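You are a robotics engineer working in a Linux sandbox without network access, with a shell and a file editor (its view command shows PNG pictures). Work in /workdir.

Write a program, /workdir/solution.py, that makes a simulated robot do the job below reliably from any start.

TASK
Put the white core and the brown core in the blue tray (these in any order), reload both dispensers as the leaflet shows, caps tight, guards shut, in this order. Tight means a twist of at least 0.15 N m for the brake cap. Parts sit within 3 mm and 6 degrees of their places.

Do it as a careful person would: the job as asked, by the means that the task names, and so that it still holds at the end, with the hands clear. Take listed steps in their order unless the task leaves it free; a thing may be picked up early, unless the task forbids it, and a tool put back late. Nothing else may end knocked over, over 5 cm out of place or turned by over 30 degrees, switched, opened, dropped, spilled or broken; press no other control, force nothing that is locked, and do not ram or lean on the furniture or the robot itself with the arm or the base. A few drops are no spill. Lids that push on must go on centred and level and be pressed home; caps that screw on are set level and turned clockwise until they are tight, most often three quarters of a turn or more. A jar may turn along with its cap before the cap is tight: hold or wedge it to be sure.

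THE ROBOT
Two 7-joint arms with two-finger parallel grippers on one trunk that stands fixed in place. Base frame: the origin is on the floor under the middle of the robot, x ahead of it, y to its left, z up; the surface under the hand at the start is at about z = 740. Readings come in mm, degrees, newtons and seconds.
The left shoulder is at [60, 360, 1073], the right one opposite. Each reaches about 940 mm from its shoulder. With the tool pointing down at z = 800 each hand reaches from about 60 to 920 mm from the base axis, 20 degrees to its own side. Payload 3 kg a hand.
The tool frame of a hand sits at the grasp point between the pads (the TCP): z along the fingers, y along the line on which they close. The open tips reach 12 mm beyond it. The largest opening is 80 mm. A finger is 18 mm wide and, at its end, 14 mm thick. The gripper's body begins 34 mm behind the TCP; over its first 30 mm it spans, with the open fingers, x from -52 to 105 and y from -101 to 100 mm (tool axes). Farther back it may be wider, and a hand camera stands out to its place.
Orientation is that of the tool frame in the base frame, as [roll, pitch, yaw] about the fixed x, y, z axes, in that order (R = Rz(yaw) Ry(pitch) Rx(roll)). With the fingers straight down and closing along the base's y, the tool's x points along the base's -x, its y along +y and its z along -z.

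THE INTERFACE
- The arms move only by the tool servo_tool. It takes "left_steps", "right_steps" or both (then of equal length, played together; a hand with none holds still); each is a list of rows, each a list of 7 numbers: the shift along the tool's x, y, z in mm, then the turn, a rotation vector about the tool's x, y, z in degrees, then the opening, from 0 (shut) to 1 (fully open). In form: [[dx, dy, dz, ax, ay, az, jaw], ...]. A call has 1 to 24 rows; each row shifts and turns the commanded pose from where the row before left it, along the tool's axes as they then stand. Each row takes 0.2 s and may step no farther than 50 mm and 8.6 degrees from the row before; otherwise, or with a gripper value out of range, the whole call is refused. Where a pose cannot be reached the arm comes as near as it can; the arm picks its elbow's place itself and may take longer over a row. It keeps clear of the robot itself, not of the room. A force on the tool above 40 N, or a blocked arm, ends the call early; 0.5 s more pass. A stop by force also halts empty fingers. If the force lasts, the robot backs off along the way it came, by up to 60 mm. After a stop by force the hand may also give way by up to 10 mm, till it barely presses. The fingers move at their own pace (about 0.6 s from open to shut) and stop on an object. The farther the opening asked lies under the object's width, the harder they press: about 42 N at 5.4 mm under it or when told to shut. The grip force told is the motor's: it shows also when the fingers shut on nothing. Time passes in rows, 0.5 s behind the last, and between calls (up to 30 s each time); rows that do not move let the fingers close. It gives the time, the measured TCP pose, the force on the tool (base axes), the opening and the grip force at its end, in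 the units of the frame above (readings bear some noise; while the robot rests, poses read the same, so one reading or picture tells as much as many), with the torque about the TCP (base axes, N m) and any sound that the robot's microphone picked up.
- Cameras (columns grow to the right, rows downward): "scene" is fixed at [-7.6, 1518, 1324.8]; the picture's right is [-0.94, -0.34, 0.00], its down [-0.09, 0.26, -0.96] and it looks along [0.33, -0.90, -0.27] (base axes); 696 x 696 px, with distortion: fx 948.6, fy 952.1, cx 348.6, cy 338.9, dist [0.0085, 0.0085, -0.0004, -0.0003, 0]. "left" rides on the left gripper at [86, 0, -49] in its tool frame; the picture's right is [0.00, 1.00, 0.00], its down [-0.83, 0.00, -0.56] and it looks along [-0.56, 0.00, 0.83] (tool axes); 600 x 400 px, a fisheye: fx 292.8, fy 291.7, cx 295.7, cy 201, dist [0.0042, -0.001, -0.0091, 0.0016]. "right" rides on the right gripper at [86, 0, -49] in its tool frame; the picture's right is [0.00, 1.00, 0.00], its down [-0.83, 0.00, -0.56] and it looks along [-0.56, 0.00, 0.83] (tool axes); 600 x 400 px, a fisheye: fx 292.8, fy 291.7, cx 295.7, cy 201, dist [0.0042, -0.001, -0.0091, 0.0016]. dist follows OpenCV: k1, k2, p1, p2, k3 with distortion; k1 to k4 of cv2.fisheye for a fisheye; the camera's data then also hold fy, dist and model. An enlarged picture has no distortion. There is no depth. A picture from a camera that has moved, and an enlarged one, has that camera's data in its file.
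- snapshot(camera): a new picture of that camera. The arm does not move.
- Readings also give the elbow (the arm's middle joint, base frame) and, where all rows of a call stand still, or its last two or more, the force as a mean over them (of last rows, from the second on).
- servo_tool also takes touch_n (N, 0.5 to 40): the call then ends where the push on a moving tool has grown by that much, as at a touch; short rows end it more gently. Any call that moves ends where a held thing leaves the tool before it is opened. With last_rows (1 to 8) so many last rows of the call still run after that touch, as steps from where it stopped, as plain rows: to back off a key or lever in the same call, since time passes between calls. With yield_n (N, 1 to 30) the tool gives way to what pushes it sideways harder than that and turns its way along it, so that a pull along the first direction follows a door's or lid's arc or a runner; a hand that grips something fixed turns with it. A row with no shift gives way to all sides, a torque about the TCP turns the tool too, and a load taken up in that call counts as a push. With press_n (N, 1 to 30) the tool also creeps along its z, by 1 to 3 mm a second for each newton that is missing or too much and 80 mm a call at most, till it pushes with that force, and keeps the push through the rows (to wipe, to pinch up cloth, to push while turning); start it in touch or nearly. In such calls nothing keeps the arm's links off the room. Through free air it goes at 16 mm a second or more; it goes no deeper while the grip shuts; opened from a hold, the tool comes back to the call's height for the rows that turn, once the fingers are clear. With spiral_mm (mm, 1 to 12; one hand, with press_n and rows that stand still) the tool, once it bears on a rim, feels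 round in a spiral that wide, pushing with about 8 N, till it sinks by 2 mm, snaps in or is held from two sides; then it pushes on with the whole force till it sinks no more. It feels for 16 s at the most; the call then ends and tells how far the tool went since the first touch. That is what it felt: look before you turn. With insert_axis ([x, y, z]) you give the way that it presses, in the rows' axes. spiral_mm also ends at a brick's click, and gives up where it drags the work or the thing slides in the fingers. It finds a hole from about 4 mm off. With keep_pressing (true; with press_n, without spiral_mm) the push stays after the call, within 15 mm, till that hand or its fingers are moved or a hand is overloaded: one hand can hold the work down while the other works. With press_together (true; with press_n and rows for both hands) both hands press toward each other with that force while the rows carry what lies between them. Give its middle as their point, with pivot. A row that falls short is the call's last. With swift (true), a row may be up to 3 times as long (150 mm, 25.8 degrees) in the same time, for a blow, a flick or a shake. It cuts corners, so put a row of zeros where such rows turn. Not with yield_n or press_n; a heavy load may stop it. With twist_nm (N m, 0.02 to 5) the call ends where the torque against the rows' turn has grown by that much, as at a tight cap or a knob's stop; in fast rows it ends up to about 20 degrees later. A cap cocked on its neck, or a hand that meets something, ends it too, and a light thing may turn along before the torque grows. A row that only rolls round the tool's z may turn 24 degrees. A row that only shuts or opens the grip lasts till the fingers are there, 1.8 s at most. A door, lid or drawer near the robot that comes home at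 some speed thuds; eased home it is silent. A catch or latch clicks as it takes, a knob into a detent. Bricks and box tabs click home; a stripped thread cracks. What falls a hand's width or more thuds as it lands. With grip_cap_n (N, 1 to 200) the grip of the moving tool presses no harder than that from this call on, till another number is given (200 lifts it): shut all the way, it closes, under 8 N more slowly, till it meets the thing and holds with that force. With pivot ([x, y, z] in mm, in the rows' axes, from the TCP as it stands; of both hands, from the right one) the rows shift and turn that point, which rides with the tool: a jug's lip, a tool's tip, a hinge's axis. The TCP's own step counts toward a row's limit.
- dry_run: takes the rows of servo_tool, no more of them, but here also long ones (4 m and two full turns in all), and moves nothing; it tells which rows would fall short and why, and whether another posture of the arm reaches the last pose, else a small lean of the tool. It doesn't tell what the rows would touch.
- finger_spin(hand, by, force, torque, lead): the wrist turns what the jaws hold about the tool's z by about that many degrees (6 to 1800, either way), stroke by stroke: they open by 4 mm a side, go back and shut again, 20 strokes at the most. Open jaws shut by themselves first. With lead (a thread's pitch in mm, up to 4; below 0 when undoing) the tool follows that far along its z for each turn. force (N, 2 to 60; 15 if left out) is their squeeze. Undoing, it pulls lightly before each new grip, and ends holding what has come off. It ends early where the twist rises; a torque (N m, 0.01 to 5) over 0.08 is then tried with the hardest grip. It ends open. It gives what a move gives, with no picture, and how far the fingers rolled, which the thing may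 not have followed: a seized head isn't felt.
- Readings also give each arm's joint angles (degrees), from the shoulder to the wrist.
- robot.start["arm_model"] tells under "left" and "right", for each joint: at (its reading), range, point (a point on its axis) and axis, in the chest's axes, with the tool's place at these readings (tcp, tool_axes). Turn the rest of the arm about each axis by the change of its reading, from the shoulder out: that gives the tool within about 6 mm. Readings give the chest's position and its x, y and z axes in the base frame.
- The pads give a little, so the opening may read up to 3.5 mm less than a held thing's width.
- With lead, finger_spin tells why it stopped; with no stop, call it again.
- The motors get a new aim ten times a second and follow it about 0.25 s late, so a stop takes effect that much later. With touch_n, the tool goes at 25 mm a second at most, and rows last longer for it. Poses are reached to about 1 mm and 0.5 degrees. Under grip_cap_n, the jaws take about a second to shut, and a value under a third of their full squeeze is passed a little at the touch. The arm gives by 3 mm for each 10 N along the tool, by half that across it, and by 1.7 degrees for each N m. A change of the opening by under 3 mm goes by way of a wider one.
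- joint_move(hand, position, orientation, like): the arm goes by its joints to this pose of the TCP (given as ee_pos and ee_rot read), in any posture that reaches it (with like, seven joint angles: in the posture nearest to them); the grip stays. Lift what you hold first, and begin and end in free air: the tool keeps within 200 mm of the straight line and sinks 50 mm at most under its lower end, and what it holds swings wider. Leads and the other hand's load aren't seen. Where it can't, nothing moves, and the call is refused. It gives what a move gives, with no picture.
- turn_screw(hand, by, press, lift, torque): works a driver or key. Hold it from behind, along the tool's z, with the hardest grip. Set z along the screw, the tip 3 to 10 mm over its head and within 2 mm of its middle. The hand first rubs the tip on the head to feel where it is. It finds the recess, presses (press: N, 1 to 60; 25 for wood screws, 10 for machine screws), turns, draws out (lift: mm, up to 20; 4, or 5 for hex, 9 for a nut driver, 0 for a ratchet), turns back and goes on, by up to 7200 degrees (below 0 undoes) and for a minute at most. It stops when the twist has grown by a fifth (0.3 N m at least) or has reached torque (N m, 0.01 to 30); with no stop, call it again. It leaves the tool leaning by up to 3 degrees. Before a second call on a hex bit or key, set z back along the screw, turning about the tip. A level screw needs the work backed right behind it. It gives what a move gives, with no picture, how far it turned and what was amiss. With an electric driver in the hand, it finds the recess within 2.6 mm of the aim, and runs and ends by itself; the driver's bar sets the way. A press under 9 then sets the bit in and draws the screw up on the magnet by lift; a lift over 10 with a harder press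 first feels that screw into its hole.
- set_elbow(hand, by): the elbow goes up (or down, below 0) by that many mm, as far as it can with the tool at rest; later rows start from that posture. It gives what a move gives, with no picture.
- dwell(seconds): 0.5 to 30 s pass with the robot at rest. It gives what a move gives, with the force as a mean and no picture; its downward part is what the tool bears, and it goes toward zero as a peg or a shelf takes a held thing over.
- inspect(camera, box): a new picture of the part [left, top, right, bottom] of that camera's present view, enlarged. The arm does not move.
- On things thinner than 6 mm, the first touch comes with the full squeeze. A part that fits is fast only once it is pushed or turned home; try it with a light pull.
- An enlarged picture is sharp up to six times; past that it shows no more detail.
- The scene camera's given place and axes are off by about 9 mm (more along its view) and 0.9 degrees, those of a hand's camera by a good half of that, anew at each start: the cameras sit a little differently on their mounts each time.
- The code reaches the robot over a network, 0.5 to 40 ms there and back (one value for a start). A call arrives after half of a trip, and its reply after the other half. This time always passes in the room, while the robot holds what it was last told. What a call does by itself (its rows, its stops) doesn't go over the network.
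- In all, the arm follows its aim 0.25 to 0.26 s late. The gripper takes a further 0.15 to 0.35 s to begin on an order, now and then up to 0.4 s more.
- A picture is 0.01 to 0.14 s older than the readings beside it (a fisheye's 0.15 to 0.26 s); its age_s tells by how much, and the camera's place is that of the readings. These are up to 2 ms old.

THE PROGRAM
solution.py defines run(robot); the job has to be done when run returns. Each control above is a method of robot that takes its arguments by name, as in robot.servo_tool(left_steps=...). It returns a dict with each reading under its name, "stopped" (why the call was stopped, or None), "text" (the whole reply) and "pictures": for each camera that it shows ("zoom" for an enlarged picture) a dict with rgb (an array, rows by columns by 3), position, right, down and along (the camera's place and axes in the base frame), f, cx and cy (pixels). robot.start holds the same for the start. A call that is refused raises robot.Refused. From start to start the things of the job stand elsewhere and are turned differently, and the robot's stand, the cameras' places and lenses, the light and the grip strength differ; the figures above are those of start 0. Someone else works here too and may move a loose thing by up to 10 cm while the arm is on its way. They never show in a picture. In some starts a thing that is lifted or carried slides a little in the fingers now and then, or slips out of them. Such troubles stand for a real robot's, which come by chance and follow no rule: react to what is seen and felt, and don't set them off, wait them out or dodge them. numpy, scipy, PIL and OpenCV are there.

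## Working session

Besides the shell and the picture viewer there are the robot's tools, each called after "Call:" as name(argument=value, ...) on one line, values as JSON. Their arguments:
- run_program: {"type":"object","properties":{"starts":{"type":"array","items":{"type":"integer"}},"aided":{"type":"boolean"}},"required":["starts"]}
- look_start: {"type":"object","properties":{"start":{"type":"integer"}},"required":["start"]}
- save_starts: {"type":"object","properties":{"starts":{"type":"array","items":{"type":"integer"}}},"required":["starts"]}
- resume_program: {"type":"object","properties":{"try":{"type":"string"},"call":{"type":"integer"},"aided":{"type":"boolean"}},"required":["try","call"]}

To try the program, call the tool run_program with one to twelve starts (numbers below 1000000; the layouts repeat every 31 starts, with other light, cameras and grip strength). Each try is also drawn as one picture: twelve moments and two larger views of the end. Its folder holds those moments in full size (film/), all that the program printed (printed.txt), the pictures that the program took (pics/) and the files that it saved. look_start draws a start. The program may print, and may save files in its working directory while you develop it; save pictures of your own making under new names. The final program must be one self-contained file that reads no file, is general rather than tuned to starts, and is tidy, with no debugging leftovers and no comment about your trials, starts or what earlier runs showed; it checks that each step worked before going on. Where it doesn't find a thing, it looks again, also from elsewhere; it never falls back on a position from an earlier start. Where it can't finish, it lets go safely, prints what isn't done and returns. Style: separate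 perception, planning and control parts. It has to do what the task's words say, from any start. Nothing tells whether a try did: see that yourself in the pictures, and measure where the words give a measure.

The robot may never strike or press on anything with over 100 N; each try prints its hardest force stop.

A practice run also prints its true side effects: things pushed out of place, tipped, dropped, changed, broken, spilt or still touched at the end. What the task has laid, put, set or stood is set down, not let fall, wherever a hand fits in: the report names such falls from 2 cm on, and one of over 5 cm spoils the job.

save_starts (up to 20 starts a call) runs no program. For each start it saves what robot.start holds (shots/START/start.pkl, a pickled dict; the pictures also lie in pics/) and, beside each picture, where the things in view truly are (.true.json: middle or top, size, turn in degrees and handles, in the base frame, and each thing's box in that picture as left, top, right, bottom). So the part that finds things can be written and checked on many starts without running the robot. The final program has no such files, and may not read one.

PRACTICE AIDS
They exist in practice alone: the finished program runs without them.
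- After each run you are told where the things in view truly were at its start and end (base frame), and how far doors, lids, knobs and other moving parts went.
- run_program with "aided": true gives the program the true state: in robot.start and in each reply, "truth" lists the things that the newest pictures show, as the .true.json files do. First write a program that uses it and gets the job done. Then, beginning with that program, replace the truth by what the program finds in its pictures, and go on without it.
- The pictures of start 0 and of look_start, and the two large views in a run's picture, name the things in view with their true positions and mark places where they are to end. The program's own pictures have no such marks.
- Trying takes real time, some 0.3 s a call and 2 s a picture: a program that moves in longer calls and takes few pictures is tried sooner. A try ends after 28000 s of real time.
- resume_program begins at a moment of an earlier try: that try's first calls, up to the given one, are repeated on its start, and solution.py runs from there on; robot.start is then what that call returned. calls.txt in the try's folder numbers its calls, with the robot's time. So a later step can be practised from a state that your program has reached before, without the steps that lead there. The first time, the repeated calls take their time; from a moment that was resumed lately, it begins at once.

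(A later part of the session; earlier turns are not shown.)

Call:
run_program(starts=[64,65,70,73,75,79,83,87,91,81], aided=true)

```text
start 64: the program ran to its end; ended at 1397 s after 713 calls; force stops 0; side effects: none; picture: runs/041_start64/film.png
truly, at the start (base frame, mm): white core middle [573.0, 408.0, 770.0], turned 104.0 degrees; scrap tray top [787.0, -392.0, 744.0], turned -118.0 degrees; brown core middle [613.0, -416.0, 770.0], turned -83.0 degrees; orange hand dispenser middle [617.0, 404.0, 770.0], turned -96.0 degrees; pressure roller middle [670.0, -213.0, 758.0], turned 159.0 degrees; yellow refill roll middle [595.0, -48.0, 757.0], turned 88.0 degrees; teal hand dispenser middle [607.0, -371.0, 770.0], turned 7.0 degrees; pressure roller middle [804.0, -171.0, 770.0], turned 178.0 degrees; red refill roll middle [597.0, 171.0, 757.0], turned 116.0 degrees; brake cap middle [835.0, 390.0, 751.0], turned 160.0 degrees; brake cap middle [807.0, 259.0, 751.0], turned -49.0 degrees; teal hand dispenser guard middle [683.0, -310.0, 770.0], turned to 70.0 degrees (shut 14.0, open 70.0); orange hand dispenser guard middle [660.0, 317.0, 770.0], turned to 70.0 degrees (shut 14.0, open 70.0); blue tray middle [787.0, -392.0, 755.0], turned -118.0 degrees
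truly, at the end (base frame, mm): white core middle [766.0, -435.0, 762.0], turned 54.0 degrees; scrap tray top [787.0, -392.0, 744.0], turned -118.0 degrees; brown core middle [810.0, -349.0, 762.0], turned -62.0 degrees; orange hand dispenser middle [787.0, 106.0, 782.0], turned -90.0 degrees; pressure roller middle [830.0, -81.0, 781.0], turned 151.0 degrees; yellow refill roll middle [742.0, 106.0, 781.0], turned -3.0 degrees; teal hand dispenser middle [788.0, -85.0, 782.0], turned -90.0 degrees; pressure roller middle [829.0, 110.0, 781.0], turned -122.0 degrees; red refill roll middle [742.0, -84.0, 781.0], turned 66.0 degrees; brake cap middle [742.0, 106.0, 810.0], turned 149.0 degrees; brake cap middle [743.0, -85.0, 810.0], turned -95.0 degrees
truly, parts that move: teal hand dispenser guard turns from 14 (shut) to 70 (open) degrees: 70 at the start, 6 to 72.2 on the way, 6 at the end; orange hand dispenser guard turns from 14 (shut) to 70 (open) degrees: 70 at the start, 5.3 to 83.1 on the way, 5.3 at the end
All done.
time 1397 calls 713 pictures 98

start 65: the program ran to its end; ended at 1372 s after 699 calls; force stops 0; side effects: none; picture: runs/041_start65/film.png
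truly, at the start (base frame, mm): white core middle [598.0, 315.0, 770.0], turned 120.0 degrees; scrap tray top [862.0, -380.0, 744.0], turned -89.0 degrees; brown core middle [676.0, -357.0, 770.0], turned 88.0 degrees; orange hand dispenser middle [642.0, 323.0, 770.0], turned -80.0 degrees; pressure roller middle [576.0, -385.0, 758.0], turned 90.0 degrees; yellow refill roll middle [578.0, -43.0, 757.0], turned 39.0 degrees; teal hand dispenser middle [674.0, -402.0, 770.0], turned 178.0 degrees; pressure roller middle [798.0, -176.0, 770.0], turned -152.0 degrees; red refill roll middle [550.0, 154.0, 757.0], turned -148.0 degrees; brake cap middle [856.0, 406.0, 751.0], turned -140.0 degrees; brake cap middle [848.0, 269.0, 751.0], turned -22.0 degrees; orange hand dispenser guard middle [707.0, 252.0, 770.0], turned to 70.0 degrees (shut 14.0, open 70.0); teal hand dispenser guard middle [590.0, -450.0, 770.0], turned to 70.0 degrees (shut 14.0, open 70.0)
truly, at the end (base frame, mm): white core middle [860.0, -333.0, 762.0], turned 81.0 degrees; scrap tray top [862.0, -380.0, 744.0], turned -89.0 degrees; brown core middle [861.0, -426.0, 762.0], turned 36.0 degrees; orange hand dispenser middle [788.0, 105.0, 782.0], turned -91.0 degrees; pressure roller middle [830.0, 109.0, 781.0], turned 65.0 degrees; yellow refill roll middle [743.0, 105.0, 781.0], turned -139.0 degrees; teal hand dispenser middle [788.0, -85.0, 782.0], turned -91.0 degrees; pressure roller middle [831.0, -82.0, 781.0], turned -73.0 degrees; red refill roll middle [743.0, -84.0, 781.0], turned 171.0 degrees; brake cap middle [743.0, 106.0, 810.0], turned -151.0 degrees; brake cap middle [743.0, -85.0, 810.0], turned -62.0 degrees
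truly, parts that move: orange hand dispenser guard turns from 14 (shut) to 70 (open) degrees: 70 at the start, 5.5 to 70.5 on the way, 5.5 at the end; teal hand dispenser guard turns from 14 (shut) to 70 (open) degrees: 70 at the start, 6.8 to 70 on the way, 6.8 at the end; light switch rocker turns from -7 (shut) to 7 (open) degrees: 7 at the start, 7 to 7 on the way, 7 at the end; door lever turns from 0 (shut) to 40 (open) degrees: -0 at the start, -0 to -0 on the way, -0 at the end
All done.
time 1372 calls 699 pictures 96

start 70: the program ran to its end; ended at 2227 s after 1015 calls; force stops 0; side effects: none; picture: runs/041_start70/film.png
truly, at the start (base frame, mm): white core middle [551.0, 376.0, 770.0], turned -158.0 degrees; scrap tray top [816.0, -362.0, 744.0], turned -102.0 degrees; brown core middle [573.0, -304.0, 770.0], turned -167.0 degrees; orange hand dispenser middle [550.0, 421.0, 770.0], turned 2.0 degrees; pressure roller middle [762.0, -132.0, 770.0], turned -137.0 degrees; yellow refill roll middle [532.0, -57.0, 757.0], turned 95.0 degrees; teal hand dispenser middle [617.0, -294.0, 770.0], turned -77.0 degrees; pressure roller middle [523.0, -173.0, 772.0], turned -72.0 degrees; red refill roll middle [516.0, 192.0, 757.0], turned -151.0 degrees; brake cap middle [890.0, 306.0, 751.0], turned -3.0 degrees; brake cap middle [737.0, 333.0, 751.0], turned 103.0 degrees; teal hand dispenser guard middle [685.0, -363.0, 770.0], turned to 70.0 degrees (shut 14.0, open 70.0); orange hand dispenser guard middle [630.0, 474.0, 770.0], turned to 70.0 degrees (shut 14.0, open 70.0); blue tray middle [816.0, -362.0, 755.0], turned -102.0 degrees
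truly, at the end (base frame, mm): white core middle [826.0, -315.0, 762.0], turned 106.0 degrees; scrap tray top [816.0, -362.0, 744.0], turned -102.0 degrees; brown core middle [806.0, -409.0, 762.0], turned -159.0 degrees; orange hand dispenser middle [737.0, 155.0, 782.0], turned -91.0 degrees; pressure roller middle [780.0, -32.0, 781.0], turned 148.0 degrees; yellow refill roll middle [692.0, 155.0, 781.0], turned -78.0 degrees; teal hand dispenser middle [738.0, -35.0, 782.0], turned -91.0 degrees; pressure roller middle [779.0, 158.0, 781.0], turned -78.0 degrees; red refill roll middle [693.0, -35.0, 781.0], turned -146.0 degrees; brake cap middle [692.0, 155.0, 810.0], turned -13.0 degrees; brake cap middle [693.0, -34.0, 810.0], turned 89.0 degrees; end stop middle [685.0, -660.0, 773.0], turned -90.0 degrees
truly, parts that move: teal hand dispenser guard turns from 14 (shut) to 70 (open) degrees: 70 at the start, 6.3 to 71.7 on the way, 6.3 at the end; orange hand dispenser guard turns from 14 (shut) to 70 (open) degrees: 70 at the start, 6.8 to 72.1 on the way, 6.8 at the end; light switch rocker turns from -7 (shut) to 7 (open) degrees: 7 at the start, 7 to 7 on the way, 7 at the end
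All done.
time 2227 calls 1015 pictures 175

start 73: the program ran to its end; ended at 1367 s after 667 calls; force stops 0; side effects: none; picture: runs/041_start73/film.png
truly, at the start (base frame, mm): white core middle [599.0, 381.0, 770.0], turned 21.0 degrees; scrap tray top [783.0, -399.0, 744.0], turned -93.0 degrees; brown core middle [543.0, -368.0, 770.0], turned 167.0 degrees; orange hand dispenser middle [600.0, 336.0, 770.0], turned -179.0 degrees; pressure roller middle [755.0, -9.0, 770.0], turned -86.0 degrees; yellow refill roll middle [460.0, -89.0, 757.0], turned 160.0 degrees; teal hand dispenser middle [587.0, -378.0, 770.0], turned -103.0 degrees; pressure roller middle [721.0, -43.0, 770.0], turned 95.0 degrees; red refill roll middle [502.0, 85.0, 757.0], turned -153.0 degrees; brake cap middle [806.0, 277.0, 751.0], turned 139.0 degrees; brake cap middle [483.0, 375.0, 751.0], turned -87.0 degrees; orange hand dispenser guard middle [519.0, 283.0, 770.0], turned to 70.0 degrees (shut 14.0, open 70.0); teal hand dispenser guard middle [618.0, -470.0, 770.0], turned to 70.0 degrees (shut 14.0, open 70.0); blue tray middle [783.0, -399.0, 755.0], turned -93.0 degrees
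truly, at the end (base frame, mm): white core middle [786.0, -353.0, 762.0], turned -123.0 degrees; scrap tray top [783.0, -399.0, 744.0], turned -93.0 degrees; brown core middle [779.0, -448.0, 762.0], turned -156.0 degrees; orange hand dispenser middle [687.0, 105.0, 782.0], turned -90.0 degrees; pressure roller middle [730.0, 108.0, 781.0], turned 58.0 degrees; yellow refill roll middle [642.0, 105.0, 781.0], turned -29.0 degrees; teal hand dispenser middle [688.0, -85.0, 782.0], turned -91.0 degrees; pressure roller middle [730.0, -81.0, 781.0], turned -180.0 degrees; red refill roll middle [643.0, -85.0, 781.0], turned 146.0 degrees; brake cap middle [643.0, -85.0, 810.0], turned 127.0 degrees; brake cap middle [642.0, 105.0, 810.0], turned -98.0 degrees; end stop middle [635.0, -710.0, 773.0], turned -90.0 degrees
truly, parts that move: orange hand dispenser guard turns from 14 (shut) to 70 (open) degrees: 70 at the start, 7.2 to 79.4 on the way, 7.2 at the end; teal hand dispenser guard turns from 14 (shut) to 70 (open) degrees: 70 at the start, 6.3 to 74.2 on the way, 6.3 at the end
All done.
time 1367 calls 667 pictures 100

start 75: the program ran to its end; ended at 1025 s after 487 calls; force stops 0; side effects: none; picture: runs/041_start75/film.png
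truly, at the start (base frame, mm): white core middle [443.0, 300.0, 770.0], turned 168.0 degrees; scrap tray top [699.0, -398.0, 744.0], turned -121.0 degrees; brown core middle [380.0, -361.0, 770.0], turned -168.0 degrees; orange hand dispenser middle [466.0, 338.0, 770.0], turned -32.0 degrees; pressure roller middle [312.0, 63.0, 758.0], turned 10.0 degrees; yellow refill roll middle [390.0, -96.0, 757.0], turned -94.0 degrees; teal hand dispenser middle [424.0, -352.0, 770.0], turned -78.0 degrees; pressure roller middle [474.0, -210.0, 758.0], turned -30.0 degrees; red refill roll middle [426.0, 95.0, 757.0], turned -105.0 degrees; brake cap middle [672.0, 399.0, 751.0], turned 62.0 degrees; brake cap middle [660.0, 259.0, 751.0], turned -21.0 degrees; orange hand dispenser guard middle [563.0, 339.0, 770.0], turned to 70.0 degrees (shut 14.0, open 70.0); teal hand dispenser guard middle [491.0, -422.0, 770.0], turned to 70.0 degrees (shut 14.0, open 70.0); leaflet middle [794.0, -30.0, 873.0], turned -90.0 degrees; blue tray middle [699.0, -398.0, 755.0], turned -121.0 degrees
truly, at the end (base frame, mm): white core middle [674.0, -438.0, 762.0], turned -123.0 degrees; scrap tray top [699.0, -398.0, 744.0], turned -121.0 degrees; brown core middle [723.0, -358.0, 762.0], turned -75.0 degrees; orange hand dispenser middle [588.0, 105.0, 782.0], turned -91.0 degrees; pressure roller middle [629.0, 108.0, 781.0], turned -41.0 degrees; yellow refill roll middle [542.0, 105.0, 781.0], turned -138.0 degrees; teal hand dispenser middle [587.0, -84.0, 782.0], turned -90.0 degrees; pressure roller middle [630.0, -81.0, 781.0], turned 92.0 degrees; red refill roll middle [543.0, -84.0, 781.0], turned 41.0 degrees; brake cap middle [543.0, 105.0, 810.0], turned 45.0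 degrees; brake cap middle [542.0, -84.0, 810.0], turned -19.0 degrees; end stop middle [535.0, -710.0, 773.0], turned -90.0 degrees; blue tray middle [699.0, -398.0, 755.0], turned -121.0 degrees
truly, parts that move: orange hand dispenser guard turns from 14 (shut) to 70 (open) degrees: 70 at the start, 7.7 to 71.8 on the way, 7.7 at the end; teal hand dispenser guard turns from 14 (shut) to 70 (open) degrees: 70 at the start, 5.4 to 70.7 on the way, 5.4 at the end; door lever turns from 0 (shut) to 40 (open) degrees: -0 at the start, -0 to -0 on the way, -0 at the end
All done.
time 1025 calls 487 pictures 71

start 79: the program ran to its end; ended at 1563 s after 753 calls; force stops 0; side effects: none; picture: runs/041_start79/film.png
truly, at the start (base frame, mm): white core middle [603.0, 339.0, 770.0], turned -139.0 degrees; scrap tray top [894.0, -356.0, 744.0], turned -58.0 degrees; brown core middle [702.0, -367.0, 770.0], turned -37.0 degrees; orange hand dispenser middle [587.0, 381.0, 770.0], turned 21.0 degrees; pressure roller middle [799.0, 155.0, 770.0], turned -63.0 degrees; yellow refill roll middle [595.0, -55.0, 757.0], turned 92.0 degrees; teal hand dispenser middle [666.0, -339.0, 770.0], turned 53.0 degrees; pressure roller middle [780.0, 15.0, 770.0], turned 89.0 degrees; red refill roll middle [584.0, 103.0, 757.0], turned -21.0 degrees; brake cap middle [744.0, 425.0, 751.0], turned 42.0 degrees; brake cap middle [890.0, 297.0, 751.0], turned 176.0 degrees; teal hand dispenser guard middle [675.0, -243.0, 770.0], turned to 70.0 degrees (shut 14.0, open 70.0); orange hand dispenser guard middle [645.0, 458.0, 770.0], turned to 70.0 degrees (shut 14.0, open 70.0)
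truly, at the end (base frame, mm): white core middle [869.0, -316.0, 762.0], turned 64.0 degrees; scrap tray top [894.0, -356.0, 744.0], turned -58.0 degrees; brown core middle [919.0, -397.0, 762.0], turned -7.0 degrees; orange hand dispenser middle [788.0, 155.0, 782.0], turned -90.0 degrees; pressure roller middle [830.0, 159.0, 781.0], turned -128.0 degrees; yellow refill roll middle [742.0, 154.0, 781.0], turned -95.0 degrees; teal hand dispenser middle [788.0, -35.0, 782.0], turned -91.0 degrees; pressure roller middle [829.0, -31.0, 781.0], turned 64.0 degrees; red refill roll middle [742.0, -34.0, 781.0], turned -68.0 degrees; brake cap middle [743.0, 155.0, 810.0], turned 28.0 degrees; brake cap middle [743.0, -34.0, 810.0], turned 103.0 degrees
truly, parts that move: teal hand dispenser guard turns from 14 (shut) to 70 (open) degrees: 70 at the start, 5.2 to 70.3 on the way, 5.3 at the end; orange hand dispenser guard turns from 14 (shut) to 70 (open) degrees: 70 at the start, 7.5 to 71.8 on the way, 7.5 at the end
All done.
time 1563 calls 753 pictures 118

start 83: the program ran to its end; ended at 1303 s after 611 calls; force stops 0; side effects: spent core was dropped, not set down; white core was let fall 7 cm into its place; picture: runs/041_start83/film.png
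truly, at the start (base frame, mm): white core middle [616.0, 223.0, 770.0], turned 117.0 degrees; scrap tray top [890.0, -408.0, 744.0], turned -70.0 degrees; brown core middle [663.0, -420.0, 770.0], turned -122.0 degrees; orange hand dispenser middle [661.0, 229.0, 770.0], turned -83.0 degrees; pressure roller middle [801.0, 77.0, 770.0], turned -51.0 degrees; yellow refill roll middle [654.0, -100.0, 757.0], turned 90.0 degrees; teal hand dispenser middle [687.0, -382.0, 770.0], turned -32.0 degrees; pressure roller middle [565.0, -142.0, 758.0], turned -103.0 degrees; red refill roll middle [606.0, 59.0, 757.0], turned 96.0 degrees; brake cap middle [790.0, 385.0, 751.0], turned 20.0 degrees; brake cap middle [902.0, 258.0, 751.0], turned 79.0 degrees; teal hand dispenser guard middle [783.0, -383.0, 770.0], turned to 70.0 degrees (shut 14.0, open 70.0); orange hand dispenser guard middle [722.0, 153.0, 770.0], turned to 70.0 degrees (shut 14.0, open 70.0); blue tray middle [890.0, -408.0, 755.0], turned -70.0 degrees
truly, at the end (base frame, mm): white core middle [870.0, -367.0, 762.0], turned 99.0 degrees; scrap tray top [890.0, -408.0, 744.0], turned -70.0 degrees; brown core middle [904.0, -454.0, 762.0], turned -116.0 degrees; orange hand dispenser middle [838.0, 105.0, 782.0], turned -91.0 degrees; pressure roller middle [876.0, -56.0, 760.0], turned 75.0 degrees; yellow refill roll middle [792.0, 106.0, 781.0], turned 86.0 degrees; teal hand dispenser middle [838.0, -85.0, 782.0], turned -91.0 degrees; pressure roller middle [879.0, 109.0, 781.0], turned -63.0 degrees; red refill roll middle [793.0, -84.0, 781.0], turned -86.0 degrees; brake cap middle [793.0, 106.0, 810.0], turned 140.0 degrees; brake cap middle [793.0, -84.0, 810.0], turned 63.0 degrees
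truly, parts that move: teal hand dispenser guard turns from 14 (shut) to 70 (open) degrees: 70 at the start, 5 to 74 on the way, 5 at the end; orange hand dispenser guard turns from 14 (shut) to 70 (open) degrees: 70 at the start, 5.8 to 73.2 on the way, 5.8 at the end; light switch rocker turns from -7 (shut) to 7 (open) degrees: 7 at the start, 7 to 7 on the way, 7 at the end
SKIP stuck the black roller
All done.
time 1303 calls 611 pictures 97

start 87: the program ran to its end; ended at 1225 s after 612 calls; force stops 0; side effects: none; picture: runs/041_start87/film.png
truly, at the start (base frame, mm): white core middle [606.0, 429.0, 770.0], turned -101.0 degrees; scrap tray top [853.0, -286.0, 744.0], turned -72.0 degrees; brown core middle [577.0, -213.0, 770.0], turned 0.0 degrees; orange hand dispenser middle [568.0, 452.0, 770.0], turned 59.0 degrees; pressure roller middle [787.0, 75.0, 770.0], turned -49.0 degrees; yellow refill roll middle [527.0, 24.0, 757.0], turned 89.0 degrees; teal hand dispenser middle [532.0, -213.0, 770.0], turned 90.0 degrees; pressure roller middle [743.0, 105.0, 770.0], turned 8.0 degrees; red refill roll middle [542.0, 181.0, 757.0], turned -108.0 degrees; brake cap middle [925.0, 462.0, 751.0], turned -176.0 degrees; brake cap middle [787.0, 383.0, 751.0], turned -24.0 degrees; orange hand dispenser guard middle [567.0, 549.0, 770.0], turned to 70.0 degrees (shut 14.0, open 70.0); teal hand dispenser guard middle [481.0, -130.0, 770.0], turned to 70.0 degrees (shut 14.0, open 70.0); leaflet middle [941.0, 69.0, 873.0], turned -90.0 degrees; blue tray middle [853.0, -286.0, 755.0], turned -72.0 degrees
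truly, at the end (base frame, mm): white core middle [837.0, -242.0, 762.0], turned 107.0 degrees; scrap tray top [853.0, -286.0, 744.0], turned -72.0 degrees; brown core middle [867.0, -334.0, 762.0], turned 50.0 degrees; orange hand dispenser middle [738.0, 205.0, 782.0], turned -91.0 degrees; pressure roller middle [779.0, 19.0, 781.0], turned -109.0 degrees; yellow refill roll middle [693.0, 206.0, 781.0], turned 83.0 degrees; teal hand dispenser middle [737.0, 15.0, 782.0], turned -91.0 degrees; pressure roller middle [780.0, 209.0, 781.0], turned -51.0 degrees; red refill roll middle [692.0, 16.0, 781.0], turned -72.0 degrees; brake cap middle [693.0, 206.0, 810.0], turned -176.0 degrees; brake cap middle [692.0, 16.0, 810.0], turned -35.0 degrees; steel roller middle [560.0, -750.0, 763.0], turned 0.0 degrees; end stop middle [685.0, -610.0, 773.0], turned -90.0 degrees; steel roller middle [610.0, -750.0, 763.0], turned 0.0 degrees
truly, parts that move: orange hand dispenser guard turns from 14 (shut) to 70 (open) degrees: 70 at the start, 5.9 to 74.2 on the way, 5.9 at the end; teal hand dispenser guard turns from 14 (shut) to 70 (open) degrees: 70 at the start, 6.4 to 71.2 on the way, 6.4 at the end; door lever turns from 0 (shut) to 40 (open) degrees: -0 at the start, -0 to -0 on the way, -0 at the end
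All done.
time 1224 calls 612 pictures 91

start 91: the program ran to its end; ended at 1284 s after 664 calls; force stops 0; side effects: none; picture: runs/041_start91/film.png
truly, at the start (base frame, mm): white core middle [521.0, 450.0, 770.0], turned 33.0 degrees; scrap tray top [735.0, -329.0, 744.0], turned -87.0 degrees; brown core middle [493.0, -329.0, 770.0], turned -148.0 degrees; orange hand dispenser middle [531.0, 406.0, 770.0], turned -167.0 degrees; pressure roller middle [746.0, 21.0, 770.0], turned 148.0 degrees; yellow refill roll middle [499.0, -10.0, 757.0], turned -111.0 degrees; teal hand dispenser middle [532.0, -305.0, 770.0], turned -58.0 degrees; pressure roller middle [678.0, -27.0, 770.0], turned 52.0 degrees; red refill roll middle [495.0, 218.0, 757.0], turned -172.0 degrees; brake cap middle [733.0, 480.0, 751.0], turned 0.0 degrees; brake cap middle [726.0, 343.0, 751.0], turned 122.0 degrees; orange hand dispenser guard middle [462.0, 338.0, 770.0], turned to 70.0 degrees (shut 14.0, open 70.0); teal hand dispenser guard middle [619.0, -347.0, 770.0], turned to 70.0 degrees (shut 14.0, open 70.0); leaflet middle [893.0, 24.0, 873.0], turned -88.0 degrees; blue tray middle [735.0, -329.0, 755.0], turned -87.0 degrees; light switch rocker middle [983.0, 400.0, 1193.0], turned to 7.0 degrees (shut -7.0, open 7.0)
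truly, at the end (base frame, mm): white core middle [733.0, -281.0, 762.0], turned -98.0 degrees; scrap tray top [735.0, -329.0, 744.0], turned -87.0 degrees; brown core middle [739.0, -375.0, 762.0], turned -163.0 degrees; orange hand dispenser middle [531.0, 406.0, 770.0], turned -167.0 degrees; pressure roller middle [730.0, -31.0, 781.0], turned 97.0 degrees; yellow refill roll middle [499.0, -10.0, 757.0], turned -111.0 degrees; teal hand dispenser middle [688.0, -35.0, 782.0], turned -90.0 degrees; pressure roller middle [629.0, 66.0, 770.0], turned 56.0 degrees; red refill roll middle [643.0, -35.0, 781.0], turned -18.0 degrees; brake cap middle [733.0, 480.0, 751.0], turned 0.0 degrees; brake cap middle [643.0, -34.0, 810.0], turned 111.0 degrees; orange hand dispenser guard middle [462.0, 338.0, 770.0], turned to 70.0 degrees (shut 14.0, open 70.0); end stop middle [635.0, -660.0, 773.0], turned -90.0 degrees; steel roller middle [510.0, -800.0, 763.0], turned 0.0 degrees
truly, parts that move: orange hand dispenser guard turns from 14 (shut) to 70 (open) degrees: 70 at the start, 70 to 70 on the way, 70 at the end; teal hand dispenser guard turns from 14 (shut) to 70 (open) degrees: 70 at the start, 6.7 to 70.1 on the way, 6.7 at the end; light switch rocker turns from -7 (shut) to 7 (open) degrees: 7 at the start, 7 to 7 on the way, 7 at the end
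SKIP stuck the orange dispenser
All done.
time 1284 calls 664 pictures 106

start 81: the program ran to its end; ended at 1426 s after 713 calls; force stops 0; side effects: none; picture: runs/041_start81/film.png
truly, at the start (base frame, mm): white core middle [437.0, 262.0, 770.0], turned 161.0 degrees; scrap tray top [702.0, -410.0, 744.0], turned -83.0 degrees; brown core middle [405.0, -327.0, 770.0], turned 172.0 degrees; orange hand dispenser middle [465.0, 297.0, 770.0], turned -39.0 degrees; pressure roller middle [467.0, -197.0, 758.0], turned 14.0 degrees; yellow refill roll middle [392.0, -87.0, 757.0], turned 88.0 degrees; teal hand dispenser middle [449.0, -333.0, 770.0], turned -98.0 degrees; pressure roller middle [403.0, -223.0, 772.0], turned -139.0 degrees; red refill roll middle [397.0, 55.0, 757.0], turned -87.0 degrees; brake cap middle [790.0, 336.0, 751.0], turned 170.0 degrees; brake cap middle [625.0, 262.0, 751.0], turned 79.0 degrees; orange hand dispenser guard middle [561.0, 285.0, 770.0], turned to 70.0 degrees (shut 14.0, open 70.0); teal hand dispenser guard middle [489.0, -422.0, 770.0], turned to 70.0 degrees (shut 14.0, open 70.0); leaflet middle [794.0, -30.0, 873.0], turned -90.0 degrees; blue tray middle [702.0, -410.0, 755.0], turned -83.0 degrees
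truly, at the end (base frame, mm): white core middle [694.0, -363.0, 762.0], turned 142.0 degrees; scrap tray top [702.0, -410.0, 744.0], turned -83.0 degrees; brown core middle [707.0, -459.0, 762.0], turned -123.0 degrees; orange hand dispenser middle [589.0, 104.0, 782.0], turned -90.0 degrees; pressure roller middle [629.0, -82.0, 781.0], turned -93.0 degrees; yellow refill roll middle [543.0, 104.0, 781.0], turned 80.0 degrees; teal hand dispenser middle [588.0, -85.0, 782.0], turned -91.0 degrees; pressure roller middle [630.0, 108.0, 781.0], turned -27.0 degrees; red refill roll middle [543.0, -84.0, 781.0], turned -51.0 degrees; brake cap middle [544.0, 105.0, 810.0], turned 159.0 degrees; brake cap middle [543.0, -84.0, 810.0], turned 81.0 degrees; end stop middle [535.0, -710.0, 773.0], turned -90.0 degrees; blue tray middle [702.0, -410.0, 755.0], turned -83.0 degrees
truly, parts that move: orange hand dispenser guard turns from 14 (shut) to 70 (open) degrees: 70 at the start, 7.3 to 71.1 on the way, 7.3 at the end; teal hand dispenser guard turns from 14 (shut) to 70 (open) degrees: 70 at the start, 6.4 to 74.9 on the way, 6.4 at the end; door lever turns from 0 (shut) to 40 (open) degrees: -0 at the start, -0 to -0 on the way, -0 at the end
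All done.
time 1426 calls 713 pictures 112
```

```bash
cd /workdir && ls && wc -l src/*.py && cat ev.sh lg.sh tr.sh && ./ev.sh 041_start91 041_start83 041_start70
```

```text
__pycache__
build.sh
cache
dbg.py
dev.py
drops.py
drops2.py
e50.py
e51.py
e52.py
e53.py
e54.py
e55.py
e56.py
e57.py
e58.py
ed.py
ev.sh
ex.py
ex2.py
ex3.py
ex4.py
ex_base.py
lg.sh
mont.py
o1
o1.txt
o2
o2.txt
old
pics
prep.py
runs
shots
sim.py
solution.py
src
src_0400
start0
t1.py
t10.py
t11.py
t12.py
t13.py
t14.py
t2.py
t20.py
t21.py
t22.py
t23.py
t24.py
t25.py
t26.py
t27.py
t28.py
t29.py
t3.py
t30.py
t31.py
t32.py
t33.py
t34.py
t35.py
t36.py
t37.py
t38.py
t39.py
t4.py
t40.py
t41.py
t42.py
t43.py
t44.py
t45.py
t46.py
t47.py
t48.py
t49.py
t5.py
t50.py
t51.py
t52.py
t53.py
t54.py
t55.py
t56.py
t57.py
t58.py
t59.py
t6.py
t60.py
t61.py
t62.py
t63.py
t64.py
t65.py
t66.py
t67.py
t68.py
t7.py
t8.py
t9.py
tr.sh
v
  145 src/a_geometry.py
  159 src/b_parts.py
  122 src/c_view.py
  141 src/d_edges.py
  135 src/e_looks.py
  345 src/f_find.py
  156 src/g_plan.py
  260 src/h_moves.py
  177 src/i_control.py
  506 src/j_work.py
 2146 total
#!/bin/sh
# ev.sh RUN... : drops and troubles
for r in "$@"; do echo "== $r"; grep "DROP\|PRINT Trouble\|SKIP\|Stopped\|make_room\|Traceback\|Error" /workdir/runs/$r/log.txt | grep -v "Trouble: e\(the\|mul\)\| ! \|\. [LR] " | sed 's/^ *[0-9.]* //; s/PRINT Trouble://; s/  */ /g; s/the //g; s/\[.*\]//' | cut -c1-60 | tr '\n' ';'; echo; done
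#!/bin/sh
# lg.sh RUN FROM TO : compact log between two call numbers
awk -v a=$2 -v b=$3 '{n=substr($2,2)+0} n>=a && n<=b' /workdir/runs/$1/log.txt | sed "s/the force on the tool changed by as much as was asked/TOUCH/; s/; the commanded pose is now the measured one//; s/stopped in row/row/; s/(right hand)://; s/(left hand)://; s/{'touch_n': \(.*\)\.0}/t\1/; s/, 'insert_axis': [^}]*//; s/servo //; s/  */ /g" | cut -c1-${4:-230}
#!/bin/sh
# tr.sh RUN PATTERN BEFORE AFTER [k] : log round the k-th match, without plain moves
n=$(grep "$2" /workdir/runs/$1/log.txt | sed -n "${5:-1}p" | sed 's/^[^#]*#\([0-9]*\).*/\1/')
/workdir/lg.sh $1 $((n-$3)) $((n+$4)) 200 | grep -v "^ *[0-9.]* #[0-9]* *\. [LR] [0-9]* \[" | grep -v "guard the\|empty\| ! \|snap \|cpu" | sed 's/ the commanded pose.*//; s/^ *[0-9.]* //; s/true tilt/tt/'
== 041_start91
#111 DROP brown core ;#132 DROP brown core ;#173 DROP black roller ;#225 DROP teal dispenser ;#268 DROP black roller ;#281 > make_room black roller a free place;#281 no hand can get at it;#294 > make_room black roller a free place;#294 no hand can get at it;#309 > make_room black roller a free place;#309 no hand can get at it;#322 > make_room black roller a free place;#322 SKIP orange dispenser;#322 no hand can get at it;#335 > make_room black roller its place on pin;#335 no hand can get at it;#348 > make_room black roller its place on pin;#387 DROP black roller ;#511 left arm fell short;#557 DROP grey cap ;
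== 041_start83
#62 DROP white core ;#126 DROP black roller ;#165 DROP orange dispenser ;#211 DROP black roller ;#225 > make_room black roller its place on pin;#225 no hand can get at it;#236 > make_room black roller its place on pin;#236 no hand can get at it;#247 > make_room black roller its place on pin;#247 no hand can get at it;#258 > make_room black roller its place on pin;#258 SKIP black roller;#258 no hand can get at it;#267 DROP black roller ;#342 DROP yellow roll ;#377 things are not where they were;#396 DROP grey cap ;#487 DROP grey cap ;
== 041_start70
#64 DROP white core ;#116 DROP brown core ;#165 DROP black roller ;#202 DROP black roller ;#283 DROP orange dispenser ;#356 DROP black roller ;#368 > make_room black roller its place on pin;#395 things are not where they were;#451 things are not where they were;#480 > make_room black roller its place on pin;#508 things are not where they were;#564 things are not where they were;#593 > make_room black roller its place on pin;#604 DROP orange dispenser ;#622 things are not where they were;#677 things are not where they were;#773 DROP red roll ;#926 DROP grey cap ;
```

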